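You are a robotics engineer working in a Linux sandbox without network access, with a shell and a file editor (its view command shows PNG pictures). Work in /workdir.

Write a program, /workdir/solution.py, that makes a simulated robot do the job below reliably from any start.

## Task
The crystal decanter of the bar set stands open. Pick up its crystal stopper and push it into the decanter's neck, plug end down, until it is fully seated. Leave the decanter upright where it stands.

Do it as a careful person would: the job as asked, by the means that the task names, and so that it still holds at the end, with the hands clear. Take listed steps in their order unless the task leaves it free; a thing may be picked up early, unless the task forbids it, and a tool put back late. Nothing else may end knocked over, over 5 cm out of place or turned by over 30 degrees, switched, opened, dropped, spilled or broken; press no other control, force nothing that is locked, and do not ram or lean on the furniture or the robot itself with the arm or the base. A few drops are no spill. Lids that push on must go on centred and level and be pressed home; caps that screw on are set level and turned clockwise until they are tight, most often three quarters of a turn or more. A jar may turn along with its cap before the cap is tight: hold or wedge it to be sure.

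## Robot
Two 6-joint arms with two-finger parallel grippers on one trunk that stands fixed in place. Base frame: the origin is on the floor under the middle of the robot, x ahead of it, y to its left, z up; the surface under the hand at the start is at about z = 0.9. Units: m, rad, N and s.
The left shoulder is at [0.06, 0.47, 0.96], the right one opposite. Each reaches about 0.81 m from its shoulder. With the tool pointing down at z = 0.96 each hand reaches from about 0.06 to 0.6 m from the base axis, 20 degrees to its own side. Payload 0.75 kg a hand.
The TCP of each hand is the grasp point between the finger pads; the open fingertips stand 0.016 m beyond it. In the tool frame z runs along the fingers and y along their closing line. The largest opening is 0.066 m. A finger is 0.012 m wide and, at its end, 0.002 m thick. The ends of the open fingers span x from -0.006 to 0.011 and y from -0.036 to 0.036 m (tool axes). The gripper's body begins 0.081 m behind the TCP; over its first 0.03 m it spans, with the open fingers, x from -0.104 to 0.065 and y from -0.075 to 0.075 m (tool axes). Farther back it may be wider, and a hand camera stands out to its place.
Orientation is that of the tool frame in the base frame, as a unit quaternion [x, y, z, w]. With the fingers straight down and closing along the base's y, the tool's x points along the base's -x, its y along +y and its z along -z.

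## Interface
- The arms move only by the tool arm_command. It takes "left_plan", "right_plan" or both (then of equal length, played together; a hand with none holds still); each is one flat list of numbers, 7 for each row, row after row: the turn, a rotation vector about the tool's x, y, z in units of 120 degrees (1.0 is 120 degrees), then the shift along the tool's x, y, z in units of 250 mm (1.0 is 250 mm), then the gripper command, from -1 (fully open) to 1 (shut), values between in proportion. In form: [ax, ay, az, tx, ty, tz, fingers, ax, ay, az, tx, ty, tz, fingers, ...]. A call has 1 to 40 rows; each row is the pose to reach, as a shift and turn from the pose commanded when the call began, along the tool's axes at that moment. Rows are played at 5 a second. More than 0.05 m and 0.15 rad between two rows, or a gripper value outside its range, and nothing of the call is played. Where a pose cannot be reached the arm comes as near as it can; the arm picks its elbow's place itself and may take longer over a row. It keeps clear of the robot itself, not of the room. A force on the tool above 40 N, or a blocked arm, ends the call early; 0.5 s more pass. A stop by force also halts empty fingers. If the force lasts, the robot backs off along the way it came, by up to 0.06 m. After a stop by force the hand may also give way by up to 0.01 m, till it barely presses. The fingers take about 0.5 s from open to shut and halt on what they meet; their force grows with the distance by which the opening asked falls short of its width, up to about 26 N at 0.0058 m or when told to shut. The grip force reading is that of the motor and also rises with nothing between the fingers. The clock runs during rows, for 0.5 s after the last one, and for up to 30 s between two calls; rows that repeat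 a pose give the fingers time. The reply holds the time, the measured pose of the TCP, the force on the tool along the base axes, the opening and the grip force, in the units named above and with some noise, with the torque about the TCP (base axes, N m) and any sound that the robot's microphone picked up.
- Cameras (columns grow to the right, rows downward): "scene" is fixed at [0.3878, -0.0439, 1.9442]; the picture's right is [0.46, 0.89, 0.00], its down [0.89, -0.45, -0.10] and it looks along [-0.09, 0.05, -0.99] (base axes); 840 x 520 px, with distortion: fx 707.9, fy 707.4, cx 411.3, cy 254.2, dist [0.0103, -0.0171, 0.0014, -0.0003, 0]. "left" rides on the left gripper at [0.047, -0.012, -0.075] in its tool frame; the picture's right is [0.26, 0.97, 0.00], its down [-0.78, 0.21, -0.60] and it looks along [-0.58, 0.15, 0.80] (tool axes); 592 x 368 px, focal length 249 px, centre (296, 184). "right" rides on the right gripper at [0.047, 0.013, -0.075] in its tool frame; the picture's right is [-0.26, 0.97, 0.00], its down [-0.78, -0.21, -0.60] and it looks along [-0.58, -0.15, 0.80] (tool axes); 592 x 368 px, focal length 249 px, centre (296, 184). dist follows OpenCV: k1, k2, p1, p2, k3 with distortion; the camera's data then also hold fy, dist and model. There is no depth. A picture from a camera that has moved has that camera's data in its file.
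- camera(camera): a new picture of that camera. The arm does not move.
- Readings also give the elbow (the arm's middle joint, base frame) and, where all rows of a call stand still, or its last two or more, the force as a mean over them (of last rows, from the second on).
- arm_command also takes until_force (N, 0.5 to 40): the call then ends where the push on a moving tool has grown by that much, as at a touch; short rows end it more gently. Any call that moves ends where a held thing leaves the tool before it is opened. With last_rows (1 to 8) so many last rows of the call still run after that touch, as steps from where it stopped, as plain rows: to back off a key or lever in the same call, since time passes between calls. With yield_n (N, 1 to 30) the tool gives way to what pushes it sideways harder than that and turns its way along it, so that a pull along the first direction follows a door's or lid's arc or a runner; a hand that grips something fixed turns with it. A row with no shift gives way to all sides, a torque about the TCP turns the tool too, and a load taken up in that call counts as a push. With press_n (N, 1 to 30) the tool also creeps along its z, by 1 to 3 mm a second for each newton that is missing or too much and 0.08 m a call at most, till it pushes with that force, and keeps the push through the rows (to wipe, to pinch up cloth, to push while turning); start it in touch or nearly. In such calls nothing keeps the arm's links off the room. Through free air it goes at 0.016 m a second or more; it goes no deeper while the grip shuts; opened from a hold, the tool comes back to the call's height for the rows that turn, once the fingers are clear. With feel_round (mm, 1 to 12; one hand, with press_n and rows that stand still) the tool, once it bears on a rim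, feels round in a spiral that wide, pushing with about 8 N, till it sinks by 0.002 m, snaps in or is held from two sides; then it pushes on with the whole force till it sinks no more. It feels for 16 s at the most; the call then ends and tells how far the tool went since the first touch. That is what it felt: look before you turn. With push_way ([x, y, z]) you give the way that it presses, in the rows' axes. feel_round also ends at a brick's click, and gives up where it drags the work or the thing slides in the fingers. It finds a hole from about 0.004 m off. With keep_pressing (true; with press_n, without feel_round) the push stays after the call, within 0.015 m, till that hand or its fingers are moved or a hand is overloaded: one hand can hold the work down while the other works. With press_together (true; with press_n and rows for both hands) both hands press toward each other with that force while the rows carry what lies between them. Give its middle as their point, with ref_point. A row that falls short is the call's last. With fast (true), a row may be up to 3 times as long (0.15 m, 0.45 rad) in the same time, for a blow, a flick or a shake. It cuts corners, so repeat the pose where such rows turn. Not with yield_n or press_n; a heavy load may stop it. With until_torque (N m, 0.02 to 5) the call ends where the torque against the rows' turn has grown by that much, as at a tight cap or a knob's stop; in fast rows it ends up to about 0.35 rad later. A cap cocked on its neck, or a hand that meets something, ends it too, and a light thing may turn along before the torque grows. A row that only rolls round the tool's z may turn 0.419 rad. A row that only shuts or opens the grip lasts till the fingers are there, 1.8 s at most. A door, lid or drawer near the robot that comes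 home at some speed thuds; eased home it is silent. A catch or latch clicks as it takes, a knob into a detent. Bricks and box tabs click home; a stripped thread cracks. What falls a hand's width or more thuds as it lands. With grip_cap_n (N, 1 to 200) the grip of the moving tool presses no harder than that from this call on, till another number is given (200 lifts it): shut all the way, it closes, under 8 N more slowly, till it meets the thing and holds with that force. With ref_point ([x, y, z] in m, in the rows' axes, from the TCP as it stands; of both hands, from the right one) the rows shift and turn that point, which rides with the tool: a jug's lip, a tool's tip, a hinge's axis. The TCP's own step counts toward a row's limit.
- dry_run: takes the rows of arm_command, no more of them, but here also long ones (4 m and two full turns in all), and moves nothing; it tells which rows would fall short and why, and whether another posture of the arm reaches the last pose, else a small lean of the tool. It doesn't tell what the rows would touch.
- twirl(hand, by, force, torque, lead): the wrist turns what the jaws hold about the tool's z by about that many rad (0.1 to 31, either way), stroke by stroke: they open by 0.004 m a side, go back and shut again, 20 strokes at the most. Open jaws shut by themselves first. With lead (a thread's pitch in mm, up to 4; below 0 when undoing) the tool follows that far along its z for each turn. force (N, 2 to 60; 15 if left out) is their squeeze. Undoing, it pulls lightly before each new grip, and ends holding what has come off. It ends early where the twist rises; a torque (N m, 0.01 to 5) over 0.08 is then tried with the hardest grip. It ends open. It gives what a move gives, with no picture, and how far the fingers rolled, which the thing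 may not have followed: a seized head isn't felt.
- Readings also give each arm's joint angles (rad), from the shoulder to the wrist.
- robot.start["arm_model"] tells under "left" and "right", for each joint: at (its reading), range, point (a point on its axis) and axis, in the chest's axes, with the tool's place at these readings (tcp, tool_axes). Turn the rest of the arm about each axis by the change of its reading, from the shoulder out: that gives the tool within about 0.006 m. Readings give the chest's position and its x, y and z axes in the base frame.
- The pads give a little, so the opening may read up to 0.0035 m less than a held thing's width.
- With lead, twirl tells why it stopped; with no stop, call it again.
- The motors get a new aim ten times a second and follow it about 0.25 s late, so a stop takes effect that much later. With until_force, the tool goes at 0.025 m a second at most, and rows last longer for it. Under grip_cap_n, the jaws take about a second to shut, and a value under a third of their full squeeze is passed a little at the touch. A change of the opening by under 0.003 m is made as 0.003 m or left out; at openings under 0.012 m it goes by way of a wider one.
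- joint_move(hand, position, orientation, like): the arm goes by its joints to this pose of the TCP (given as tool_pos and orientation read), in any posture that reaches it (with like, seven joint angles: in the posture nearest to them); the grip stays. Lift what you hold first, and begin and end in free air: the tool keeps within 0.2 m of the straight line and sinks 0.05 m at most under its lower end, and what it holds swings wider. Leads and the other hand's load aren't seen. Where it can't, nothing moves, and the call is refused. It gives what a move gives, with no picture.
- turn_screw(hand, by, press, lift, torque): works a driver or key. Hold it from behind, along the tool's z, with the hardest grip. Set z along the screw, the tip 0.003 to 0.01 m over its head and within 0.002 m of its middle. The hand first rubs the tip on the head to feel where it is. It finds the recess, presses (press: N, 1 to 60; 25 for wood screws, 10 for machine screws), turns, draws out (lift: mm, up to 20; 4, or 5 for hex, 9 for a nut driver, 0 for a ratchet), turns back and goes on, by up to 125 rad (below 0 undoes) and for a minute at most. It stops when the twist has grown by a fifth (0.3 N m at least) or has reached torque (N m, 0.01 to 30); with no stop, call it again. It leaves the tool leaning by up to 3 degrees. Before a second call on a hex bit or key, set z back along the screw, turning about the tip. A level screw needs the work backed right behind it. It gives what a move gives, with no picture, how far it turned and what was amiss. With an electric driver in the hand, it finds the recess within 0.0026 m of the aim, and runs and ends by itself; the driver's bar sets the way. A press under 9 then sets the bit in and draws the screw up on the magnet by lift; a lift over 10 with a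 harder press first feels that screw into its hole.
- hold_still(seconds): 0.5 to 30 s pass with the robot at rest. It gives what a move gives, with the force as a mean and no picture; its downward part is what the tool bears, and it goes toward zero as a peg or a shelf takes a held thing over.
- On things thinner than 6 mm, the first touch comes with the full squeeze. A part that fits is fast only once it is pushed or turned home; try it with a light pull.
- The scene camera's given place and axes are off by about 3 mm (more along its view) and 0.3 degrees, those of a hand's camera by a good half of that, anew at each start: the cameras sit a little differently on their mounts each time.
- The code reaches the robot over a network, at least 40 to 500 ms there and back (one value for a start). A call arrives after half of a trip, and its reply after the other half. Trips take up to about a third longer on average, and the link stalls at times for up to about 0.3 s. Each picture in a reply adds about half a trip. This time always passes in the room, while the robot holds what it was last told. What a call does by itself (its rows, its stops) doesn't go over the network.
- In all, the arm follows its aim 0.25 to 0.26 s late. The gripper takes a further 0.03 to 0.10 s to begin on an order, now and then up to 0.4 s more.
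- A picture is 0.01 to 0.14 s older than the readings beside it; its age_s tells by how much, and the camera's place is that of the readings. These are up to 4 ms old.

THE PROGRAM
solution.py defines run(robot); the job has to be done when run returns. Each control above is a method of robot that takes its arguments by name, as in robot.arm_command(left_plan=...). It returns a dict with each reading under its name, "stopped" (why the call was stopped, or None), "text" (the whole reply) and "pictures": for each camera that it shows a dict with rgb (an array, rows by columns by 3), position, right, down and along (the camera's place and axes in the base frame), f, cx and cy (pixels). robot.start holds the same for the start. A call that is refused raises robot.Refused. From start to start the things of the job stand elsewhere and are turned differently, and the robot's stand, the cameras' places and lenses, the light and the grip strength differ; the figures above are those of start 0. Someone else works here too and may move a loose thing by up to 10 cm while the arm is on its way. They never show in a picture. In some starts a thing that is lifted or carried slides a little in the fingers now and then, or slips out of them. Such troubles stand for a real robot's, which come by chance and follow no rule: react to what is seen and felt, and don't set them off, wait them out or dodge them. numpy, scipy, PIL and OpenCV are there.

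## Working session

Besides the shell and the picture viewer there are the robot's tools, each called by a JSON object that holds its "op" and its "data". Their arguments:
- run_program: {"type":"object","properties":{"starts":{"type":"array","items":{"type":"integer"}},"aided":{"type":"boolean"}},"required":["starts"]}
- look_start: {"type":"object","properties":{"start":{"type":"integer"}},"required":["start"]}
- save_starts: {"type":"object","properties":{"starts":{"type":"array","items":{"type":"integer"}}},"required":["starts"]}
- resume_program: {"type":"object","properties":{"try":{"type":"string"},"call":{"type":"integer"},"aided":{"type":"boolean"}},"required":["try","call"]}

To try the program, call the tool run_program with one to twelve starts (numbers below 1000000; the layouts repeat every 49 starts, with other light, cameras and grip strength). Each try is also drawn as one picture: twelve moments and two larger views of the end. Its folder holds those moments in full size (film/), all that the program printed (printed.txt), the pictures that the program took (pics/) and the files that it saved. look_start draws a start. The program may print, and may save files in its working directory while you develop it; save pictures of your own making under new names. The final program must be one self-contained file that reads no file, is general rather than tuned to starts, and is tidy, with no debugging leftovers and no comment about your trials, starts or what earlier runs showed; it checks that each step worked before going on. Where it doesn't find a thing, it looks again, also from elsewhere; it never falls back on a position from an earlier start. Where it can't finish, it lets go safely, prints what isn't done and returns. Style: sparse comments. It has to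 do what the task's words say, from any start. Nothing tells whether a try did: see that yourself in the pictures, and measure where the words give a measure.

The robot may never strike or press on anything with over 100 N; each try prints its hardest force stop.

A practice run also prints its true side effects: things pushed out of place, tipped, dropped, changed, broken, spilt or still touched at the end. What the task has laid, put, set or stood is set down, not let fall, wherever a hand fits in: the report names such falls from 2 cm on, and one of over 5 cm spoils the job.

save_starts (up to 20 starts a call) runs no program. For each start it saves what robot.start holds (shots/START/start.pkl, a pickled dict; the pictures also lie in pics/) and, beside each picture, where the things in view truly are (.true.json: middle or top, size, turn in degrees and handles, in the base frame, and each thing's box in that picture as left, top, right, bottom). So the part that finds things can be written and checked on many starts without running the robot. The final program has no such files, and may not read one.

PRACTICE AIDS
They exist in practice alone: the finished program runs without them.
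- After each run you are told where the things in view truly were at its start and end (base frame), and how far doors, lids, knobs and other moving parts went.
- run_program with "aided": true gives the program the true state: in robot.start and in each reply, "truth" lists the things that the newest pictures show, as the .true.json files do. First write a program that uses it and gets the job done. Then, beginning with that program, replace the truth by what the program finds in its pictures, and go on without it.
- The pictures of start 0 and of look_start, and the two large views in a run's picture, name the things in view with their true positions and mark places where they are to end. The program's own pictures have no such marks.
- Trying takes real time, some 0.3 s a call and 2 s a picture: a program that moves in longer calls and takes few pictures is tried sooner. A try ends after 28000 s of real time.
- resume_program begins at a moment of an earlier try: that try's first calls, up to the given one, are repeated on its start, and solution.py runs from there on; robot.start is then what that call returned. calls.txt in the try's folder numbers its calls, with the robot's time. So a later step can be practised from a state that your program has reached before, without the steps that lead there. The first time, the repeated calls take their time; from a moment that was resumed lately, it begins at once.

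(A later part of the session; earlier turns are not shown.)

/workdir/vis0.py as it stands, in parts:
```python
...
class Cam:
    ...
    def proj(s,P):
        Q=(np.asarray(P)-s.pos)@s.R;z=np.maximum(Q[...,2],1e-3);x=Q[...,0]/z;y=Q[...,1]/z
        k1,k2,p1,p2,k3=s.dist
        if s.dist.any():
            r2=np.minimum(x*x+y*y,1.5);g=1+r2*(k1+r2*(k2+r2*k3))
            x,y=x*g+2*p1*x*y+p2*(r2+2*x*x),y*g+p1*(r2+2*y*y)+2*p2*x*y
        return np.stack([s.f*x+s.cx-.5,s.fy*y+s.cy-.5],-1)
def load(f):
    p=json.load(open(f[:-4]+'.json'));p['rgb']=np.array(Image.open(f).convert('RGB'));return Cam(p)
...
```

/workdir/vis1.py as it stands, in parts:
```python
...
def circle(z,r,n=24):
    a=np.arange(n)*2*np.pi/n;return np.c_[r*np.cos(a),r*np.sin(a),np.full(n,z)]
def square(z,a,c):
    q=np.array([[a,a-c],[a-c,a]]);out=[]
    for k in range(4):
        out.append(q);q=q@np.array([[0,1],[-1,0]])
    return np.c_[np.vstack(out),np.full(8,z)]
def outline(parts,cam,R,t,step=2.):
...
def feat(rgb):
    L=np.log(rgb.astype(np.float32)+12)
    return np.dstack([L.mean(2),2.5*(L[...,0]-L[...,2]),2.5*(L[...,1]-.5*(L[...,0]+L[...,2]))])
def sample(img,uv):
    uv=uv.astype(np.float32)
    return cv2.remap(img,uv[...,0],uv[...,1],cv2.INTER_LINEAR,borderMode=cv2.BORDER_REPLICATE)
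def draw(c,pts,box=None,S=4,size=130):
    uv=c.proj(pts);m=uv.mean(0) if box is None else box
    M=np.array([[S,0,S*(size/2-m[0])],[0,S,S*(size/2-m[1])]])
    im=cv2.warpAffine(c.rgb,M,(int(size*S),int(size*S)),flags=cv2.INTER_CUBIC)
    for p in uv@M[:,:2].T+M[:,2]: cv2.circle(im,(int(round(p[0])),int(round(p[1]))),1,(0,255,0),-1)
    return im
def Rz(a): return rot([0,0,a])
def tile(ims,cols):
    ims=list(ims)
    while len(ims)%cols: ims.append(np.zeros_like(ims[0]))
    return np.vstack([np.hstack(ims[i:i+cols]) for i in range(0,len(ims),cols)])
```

View /workdir/pics/a.png

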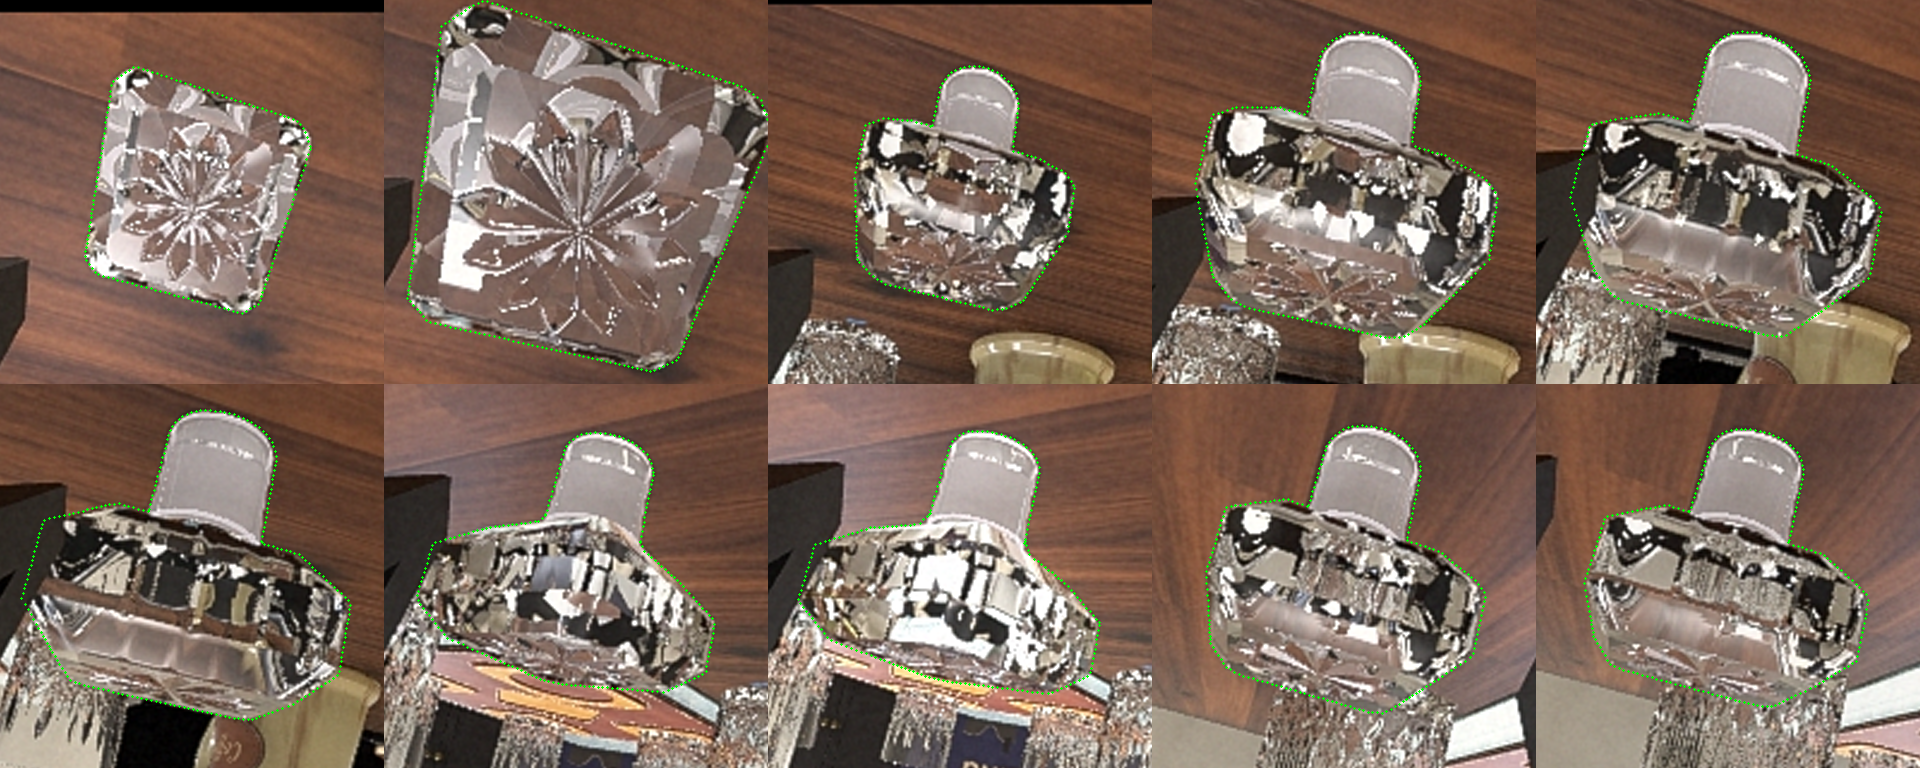

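```bash
cd /workdir; cat > fitshape2.py <<'E'
from vis1 import *
cams=pickle.load(open('cams7.pkl','rb'))
cams['sc']=load('runs/005_start0/pics/002_scene.png')
names=['024_right','026_right','028_right','030_right','033_right','035_right','037_right','018_left','020_left','sc']
F={n:cv2.GaussianBlur(feat(cams[n].rgb),(0,0),.6) for n in names}
def model(p):
    a0,c0,z1,z2,a2,c2,z3,r3,z4,r4,z5,z6,r6,z7,r7,r8=p
    return [np.vstack([square(0,a0-2,c0),square(3,a0,c0),square(z1,a0,c0),square(z2,a2,c2),circle(z3,r3)])/1000,
            np.vstack([circle(z3,r3),circle(z4,r4)])/1000,
            np.vstack([circle(z4,r4),circle(z5,r4)])/1000,
            np.vstack([circle(z5,r4),circle(z6,r6),circle(z7,r7),circle(189,r8)])/1000]
p0=np.array([44,3,145,150,41,4,165,22,171,18,179,183,26,186,27.5,25.])
def pose(x): return Rz(np.radians(x[3])),np.array([.434,-.122,.9])+x[:3]/1000
def score(x,w):
    parts=model(x[4:]);R,t=pose(x);s=0
    for n in names:
        c=cams[n];P,N,K=outline(parts,c,R,t,1.);uv=c.proj(P@R.T+t)
        a=sample(F[n],uv[:,None]+N[:,None]*np.array([-w,w,2*w+1,3*w+2])[:,None])
        g=np.linalg.norm(np.diff(a,axis=1),axis=2);g=g/(g+.35)
        wt=np.where(K>0,2,1)
        s+=((g[:,0]-.5*g[:,1]-.2*g[:,2])*wt).sum()/wt.sum()
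    return -s/len(names)
x=np.r_[-3.8,4,0,69,p0]
for w in (3,1.5):
    r=minimize(lambda y:score(np.r_[y,x[4:]],w),x[:4],method='Powell',options=dict(xtol=.02,ftol=1e-4));x[:4]=r.x;print(r.fun,x[:4].round(2))
for w in (1.2,.8):
  for it in range(3):
    for i in range(len(x)):
        ds=np.array([-1.5,-1,-.6,-.3,-.15,0,.15,.3,.6,1,1.5]);v=[score(x+np.eye(len(x))[i]*d,w) for d in ds];x[i]+=ds[np.argmin(v)]
  print(min(v),x.round(2).tolist())
R,t=pose(x)
Image.fromarray(tile([draw(cams[n],outline(model(x[4:]),cams[n],R,t)[0]@R.T+t,box=cams[n].proj(t+[0,0,.16]),S=2.4,size=160) for n in names],5)).save('pics/a.png')
E
time python3 fitshape2.py
```

```text
-0.4090855148869289 [-4.18  4.46 -0.12 69.96]
-0.3363001071205951 [-3.7   4.59  0.17 69.35]
-0.340367167897205 [-3.85, 4.29, 0.02, 69.35, 44.0, 4.05, 148.15, 150.45, 41.6, 2.7, 163.85, 22.75, 170.7, 18.15, 176.9, 182.1, 27.3, 187.2, 28.4, 24.0]
-0.2646833244083561 [-4.0, 4.29, 0.02, 69.5, 44.0, 3.9, 147.85, 150.3, 41.6, 2.25, 163.85, 22.75, 170.7, 18.15, 176.9, 182.25, 27.45, 187.2, 28.4, 23.55]
real	0m22.998s
user	0m22.987s
sys	0m0.099s
```

View /workdir/pics/a.png

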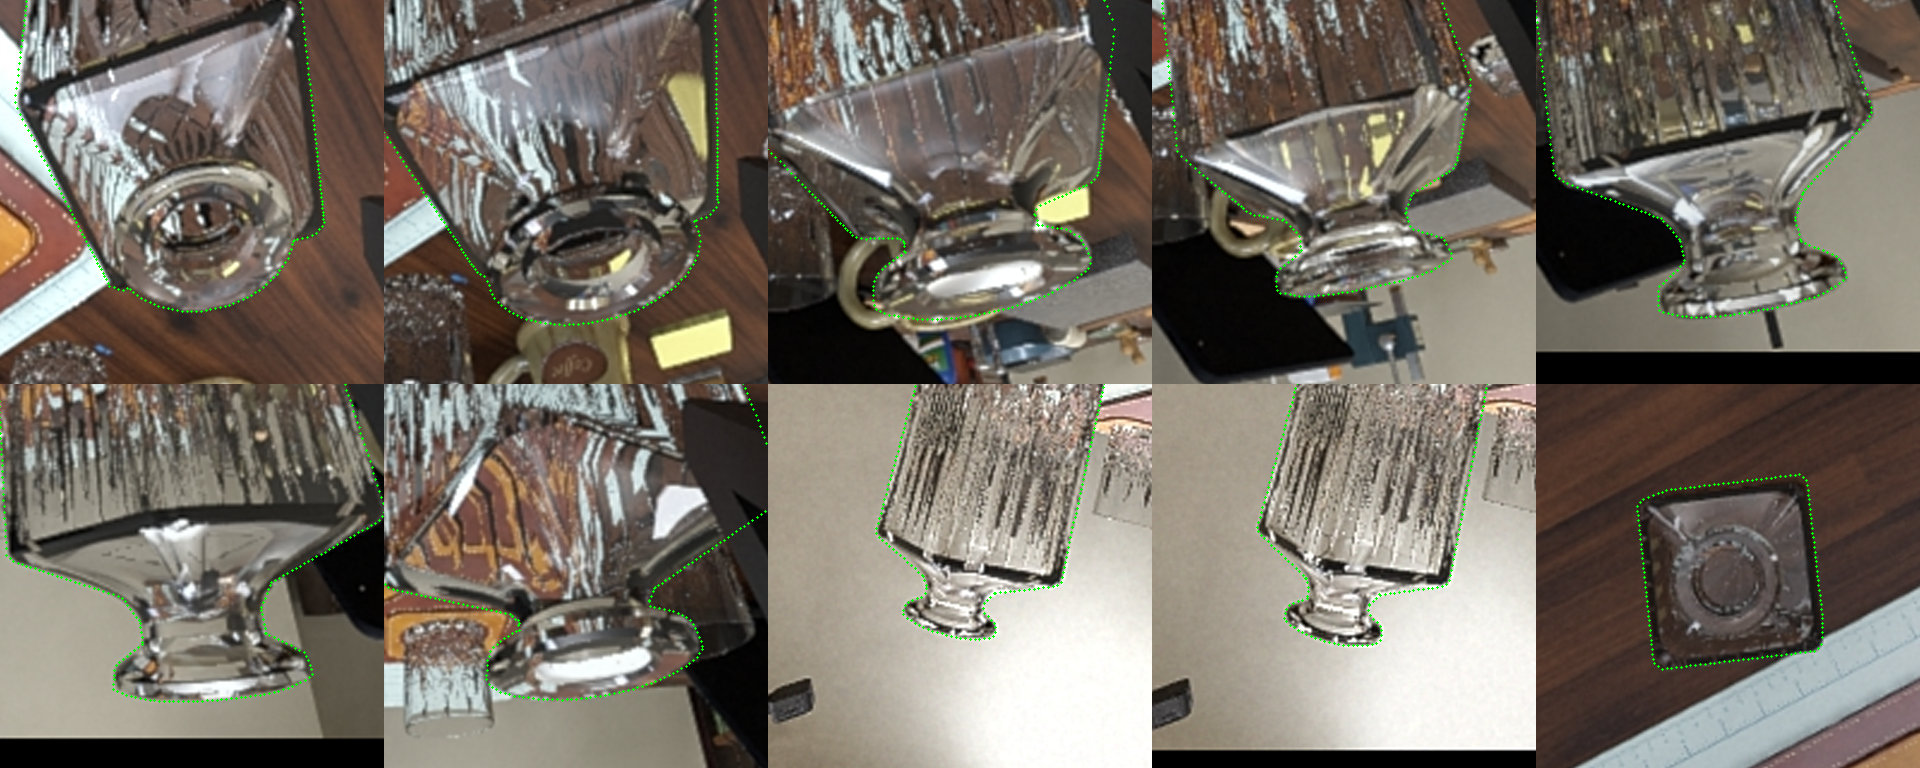

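```bash
cd /workdir; cat > fing.py <<'E'
from vis1 import *
import glob
S=sorted(int(p.split('/')[1]) for p in glob.glob('shots/*/start.pkl'))
D={s:pickle.load(open(f'shots/{s}/start.pkl','rb')) for s in S}
out=[]
for h in ('left','right'):
    A=np.array([D[s]['pictures'][h]['rgb'] for s in S])
    med=np.median(A,0);out.append(np.clip((med/255)**.6*255,0,255).astype(np.uint8))
    T=[]
    for s in S:
        d=D[s];c=Cam(d['pictures'][h]);R=Rot.from_quat(d[h+'_orientation']).as_matrix()
        T.append(np.r_[R.T@(c.pos-d[h+'_tool_pos'])*1000,(R.T@c.R).T.ravel()])
    T=np.array(T);print(h,T.mean(0).round(4).tolist(),T.std(0).round(4))
    print(set((D[s]['pictures'][h]['f'],D[s]['pictures'][h]['cx'],D[s]['pictures'][h]['rgb'].shape,'dist' in D[s]['pictures'][h]) for s in S))
im=cv2.resize(np.hstack(out),None,fx=1.5,fy=1.5,interpolation=cv2.INTER_CUBIC)
ims=[cv2.resize(np.clip((D[s]['pictures']['left']['rgb'][80:200,170:420]/255)**.6*255,0,255).astype(np.uint8),(444,213),interpolation=cv2.INTER_CUBIC) for s in S[:12]]
Image.fromarray(np.vstack([im,tile(ims,4)])).save('pics/a.png')
E
python3 fing.py
```

```text
left [47.1183, -12.5481, -74.6838, 0.2561, 0.9666, 0.0001, -0.7756, 0.2056, -0.5968, -0.577, 0.1528, 0.8024] [3.902e-01 3.672e-01 1.858e-01 1.000e-03 3.000e-04 1.100e-03 9.000e-04
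 1.100e-03 1.100e-03 1.200e-03 9.000e-04 8.000e-04]
{(248.7, 296.0, (368, 592, 3), False)}
right [47.3363, 12.5874, -75.8355, -0.2558, 0.9667, 0.0002, -0.7756, -0.2051, -0.597, -0.5771, -0.1529, 0.8022] [1.3644e+00 1.1668e+00 1.7120e-01 1.1000e-03 3.0000e-04 1.2000e-03
 7.0000e-04 1.2000e-03 9.0000e-04 9.0000e-04 1.2000e-03 7.0000e-04]
{(248.7, 296.0, (368, 592, 3), False)}
```

View /workdir/pics/a.png

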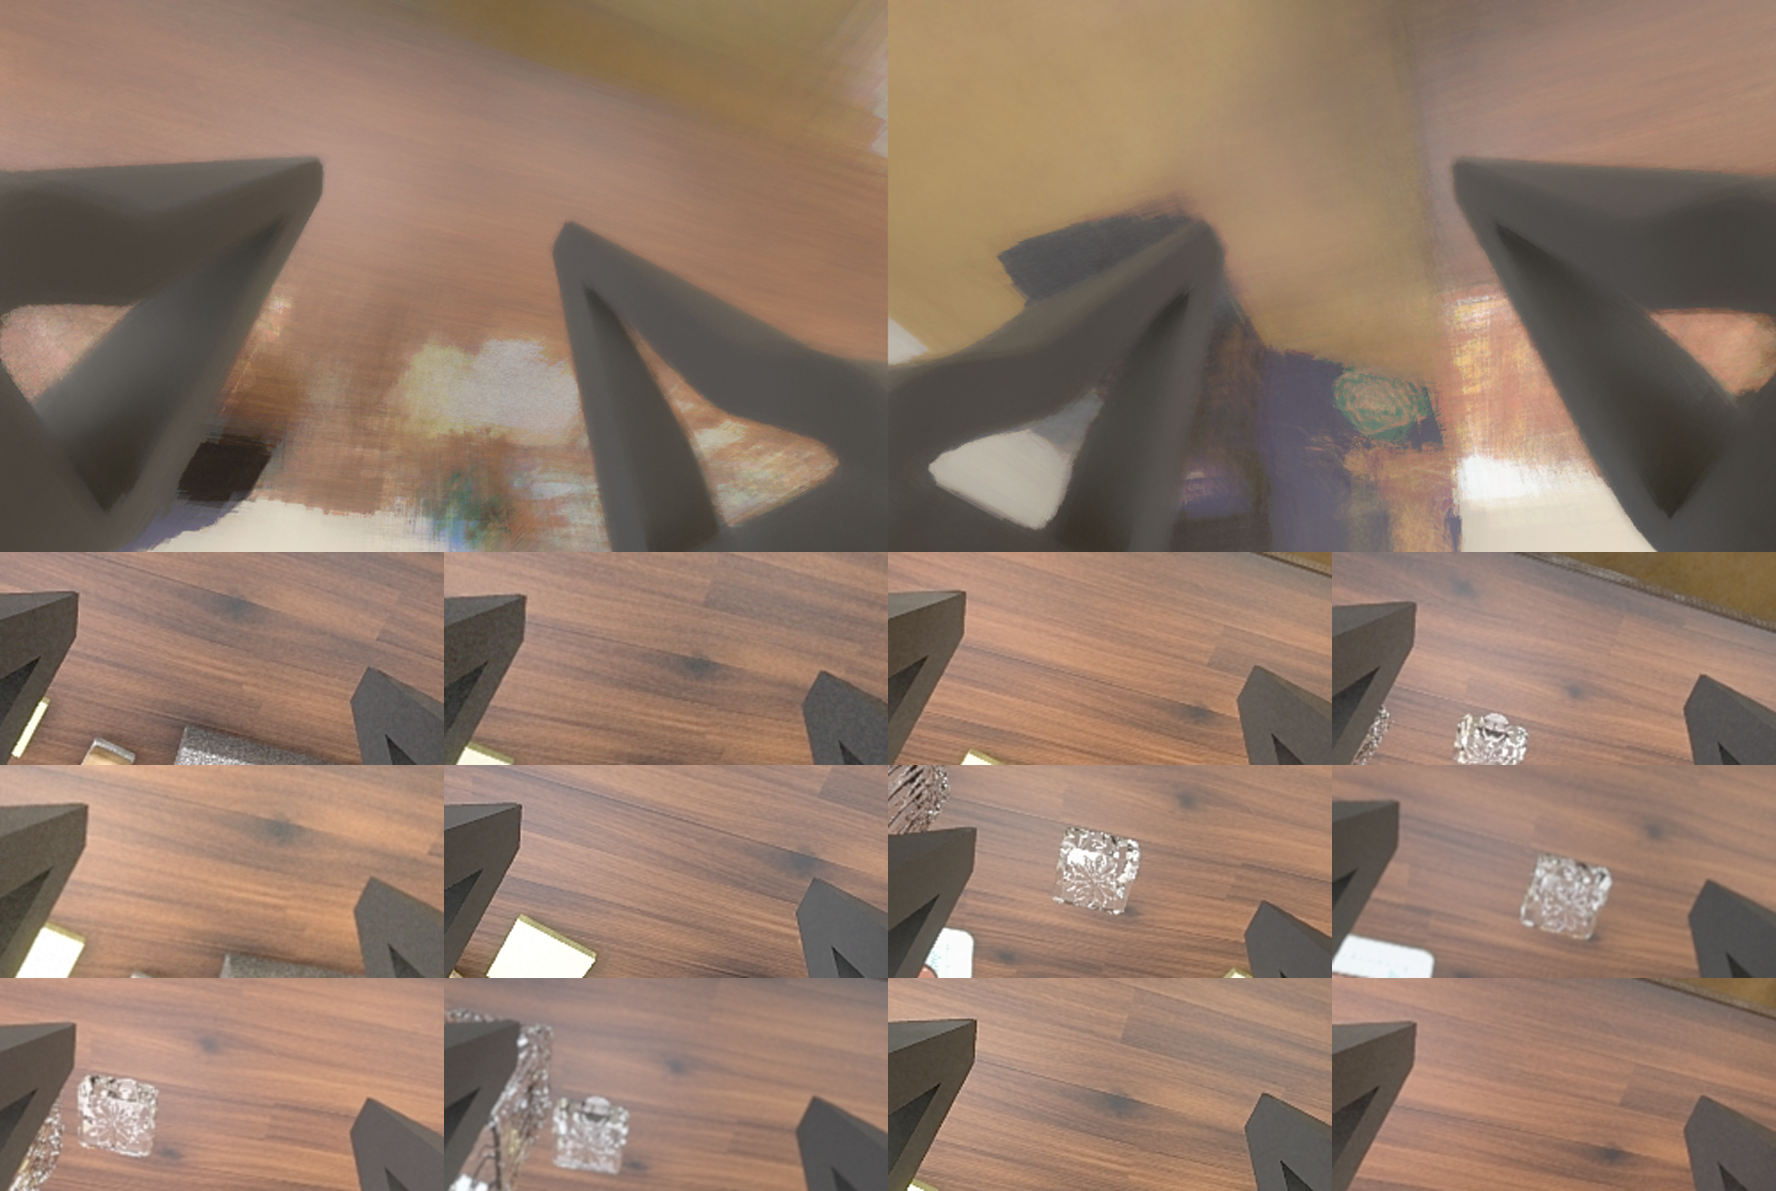

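```bash
cd /workdir; cat > fing2.py <<'E'
from vis1 import *
import glob
np.set_printoptions(precision=2,suppress=True,linewidth=200)
S=sorted(int(p.split('/')[1]) for p in glob.glob('shots/*/start.pkl'))
D={s:pickle.load(open(f'shots/{s}/start.pkl','rb')) for s in S}
for s in S[:14]:
    d=D[s];o=[]
    for h in ('left','right'):
        c=Cam(d['pictures'][h]);R=Rot.from_quat(d[h+'_orientation']).as_matrix();o+=[R.T@(c.pos-d[h+'_tool_pos'])*1000,np.array(d[h+'_tool_pos'])]
    print(s,*o)
cams={}
for h,sg in (('left',1),('right',-1)):
    med=np.median(np.array([D[s]['pictures'][h]['rgb'] for s in S]),0).astype(np.uint8)
    cams[h]=Cam(dict(rgb=med,position=[.047,-.0125*sg,-.075],right=[.256*sg,.9666,0],down=[-.7756,.2054*sg,-.5969],along=[-.577,.1528*sg,.8023],f=248.7,cx=296,cy=184))
def back(c,u,v,y):
    r=c.R@np.array([(u+.5-c.cx)/c.f,(v+.5-c.cy)/c.f,1]);return (c.pos+r*(y-c.pos[1])/r[1])*1000
c=cams['left']
for u,v,y in [(214.5,106.5,-.033),(214,131,-.033),(100,340,-.033),(380,148,.033),(368.7,170,.033),(408,367,.033),(0,117,-.075),(533,233,.075),(0,117,-.065),(533,233,.065)]: print(u,v,back(c,u,v,y))
pickle.dump(cams,open('medcams.pkl','wb'))
E
python3 fing2.py
```

```text
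0 [ 46.57 -12.39 -74.73] [0.3  0.47 1.19] [ 48.93  13.79 -75.52] [ 0.3  -0.19  1.2 ]
1 [ 47.77 -12.36 -74.54] [0.3  0.47 1.16] [ 46.68  11.04 -75.55] [ 0.3  -0.47  1.16]
2 [ 47.62 -12.39 -74.72] [0.3  0.47 1.19] [ 45.53  11.18 -75.82] [ 0.26 -0.13  1.2 ]
3 [ 47.7  -12.65 -74.8 ] [0.28 0.21 1.2 ] [ 45.63  11.88 -75.65] [ 0.3  -0.47  1.16]
4 [ 47.5  -12.95 -74.45] [0.3  0.47 1.16] [ 46.26  14.25 -75.95] [ 0.3  -0.47  1.16]
5 [ 47.5  -12.4  -74.71] [0.3  0.47 1.16] [ 46.53  11.24 -75.6 ] [ 0.3  -0.47  1.16]
6 [ 46.95 -12.2  -74.42] [0.26 0.13 1.2 ] [ 49.13  12.05 -75.93] [ 0.3  -0.47  1.16]
7 [ 47.   -11.65 -74.73] [0.25 0.14 1.2 ] [ 49.13  11.64 -75.88] [ 0.26 -0.12  1.19]
8 [ 46.45 -12.7  -74.73] [0.28 0.21 1.2 ] [ 48.16  14.06 -75.68] [ 0.3  -0.47  1.16]
9 [ 46.85 -13.15 -74.66] [0.25 0.14 1.2 ] [ 46.8   13.63 -75.95] [ 0.3  -0.47  1.16]
10 [ 46.52 -13.14 -74.7 ] [0.3  0.47 1.16] [ 47.73  13.89 -75.67] [ 0.3  -0.47  1.16]
11 [ 47.05 -12.1  -74.52] [0.3  0.47 1.16] [ 48.7   11.06 -75.49] [ 0.3  -0.47  1.16]
12 [ 47.32 -12.2  -74.72] [0.26 0.13 1.2 ] [ 47.7   11.04 -75.78] [ 0.26 -0.12  1.19]
13 [ 46.87 -12.65 -74.4 ] [0.26 0.13 1.2 ] [ 48.61  13.41 -75.91] [ 0.3  -0.47  1.16]
214.5 106.5 [  8.82 -33.    14.69]
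214 131 [ -2.16 -33.    16.79]
100 340 [ -7.33 -33.   -56.69]
380 148 [ 8.81 33.   14.35]
368.7 170 [-2.06 33.   14.12]
408 367 [-16.4  33.  -52.8]
0 117 [  6.92 -75.   -17.78]
533 233 [  8.85  75.   -21.45]
0 117 [ 13.33 -65.   -26.94]
533 233 [ 13.21  65.   -27.57]
```

```bash
cd /workdir; cat > fing3.py <<'E'
from vis1 import *
np.set_printoptions(precision=2,suppress=True,linewidth=200)
cams=pickle.load(open('medcams.pkl','rb'))
F={h:cv2.GaussianBlur(feat(c.rgb),(0,0),.8) for h,c in cams.items()}
def chain(p):
    return np.array([[p[0],p[1],-10],[p[2],p[3],p[4]],[p[5],p[6],p[7]],[p[8],p[9],-30]])/1000
def pts(p,c):
    P=[];N=[]
    for sg in (1,-1):
        V=chain(p)*[1,sg,1];uv=c.proj(V)
        for i in range(3):
            w=np.linspace(.08,.92,[30,14,30][i])[:,None];P.append(V[i]*(1-w)+V[i+1]*w);d=uv[i+1]-uv[i];N.append(np.tile(np.array([-d[1],d[0]])*sg/np.linalg.norm(d),(len(w),1)))
    return np.vstack(P),np.vstack(N)
def score(p,w):
    s=0
    for h,c in cams.items():
        P,N=pts(p,c);a=sample(F[h],c.proj(P)[:,None]+N[:,None]*np.array([-w,w])[:,None])
        g=np.linalg.norm(a[:,1]-a[:,0],axis=1);s+=(g/(g+1)).mean()
    return -s+.002*((p[3]-33)**2+(p[6]-33)**2)
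p=np.array([8,63,8.8,33,14.5,-2.1,33,15,-8,33.])
for w in (4,2,1.2,1.2):
    r=minimize(score,p,args=(w,),method='Nelder-Mead',options=dict(maxfev=3000,initial_simplex=np.vstack([p,p+np.eye(10)*w*.4])));p=r.x;print(r.fun,p)
ims=[]
for h,c in cams.items():
    c.rgb=np.clip((c.rgb/255)**.6*255,0,255).astype(np.uint8)
    P,N=pts(p,c);im=draw(c,P,box=np.array([296,184]),S=2.6,size=360);ims.append(im[200:750])
    print(N[[5,35,60,80,110,130]])
Image.fromarray(np.hstack(ims)).save('pics/a.png')
E
python3 fing3.py
```

```text
-0.882038011909112 [  8.82  63.88   9.85  33.11  13.93  -3.97  33.98  21.97 -15.28  36.3 ]
-0.7405311224885123 [  8.68  63.28   9.09  33.52  16.36  -2.94  33.7   19.7  -18.29  37.67]
-0.6054939597951736 [ 11.23  55.57   8.32  33.7   17.93  -2.18  33.34  17.75 -17.66  37.32]
-0.6112323210494605 [ 11.6   54.27   8.5   33.64  17.48  -2.42  33.49  18.59 -18.38  37.67]
[[ 0.48 -0.88]
 [-0.86 -0.52]
 [-0.98  0.2 ]
 [-0.04 -1.  ]
 [ 1.    0.03]
 [ 0.88  0.47]]
[[ 0.04 -1.  ]
 [-1.    0.03]
 [-0.88  0.47]
 [-0.48 -0.88]
 [ 0.86 -0.52]
 [ 0.98  0.2 ]]
```

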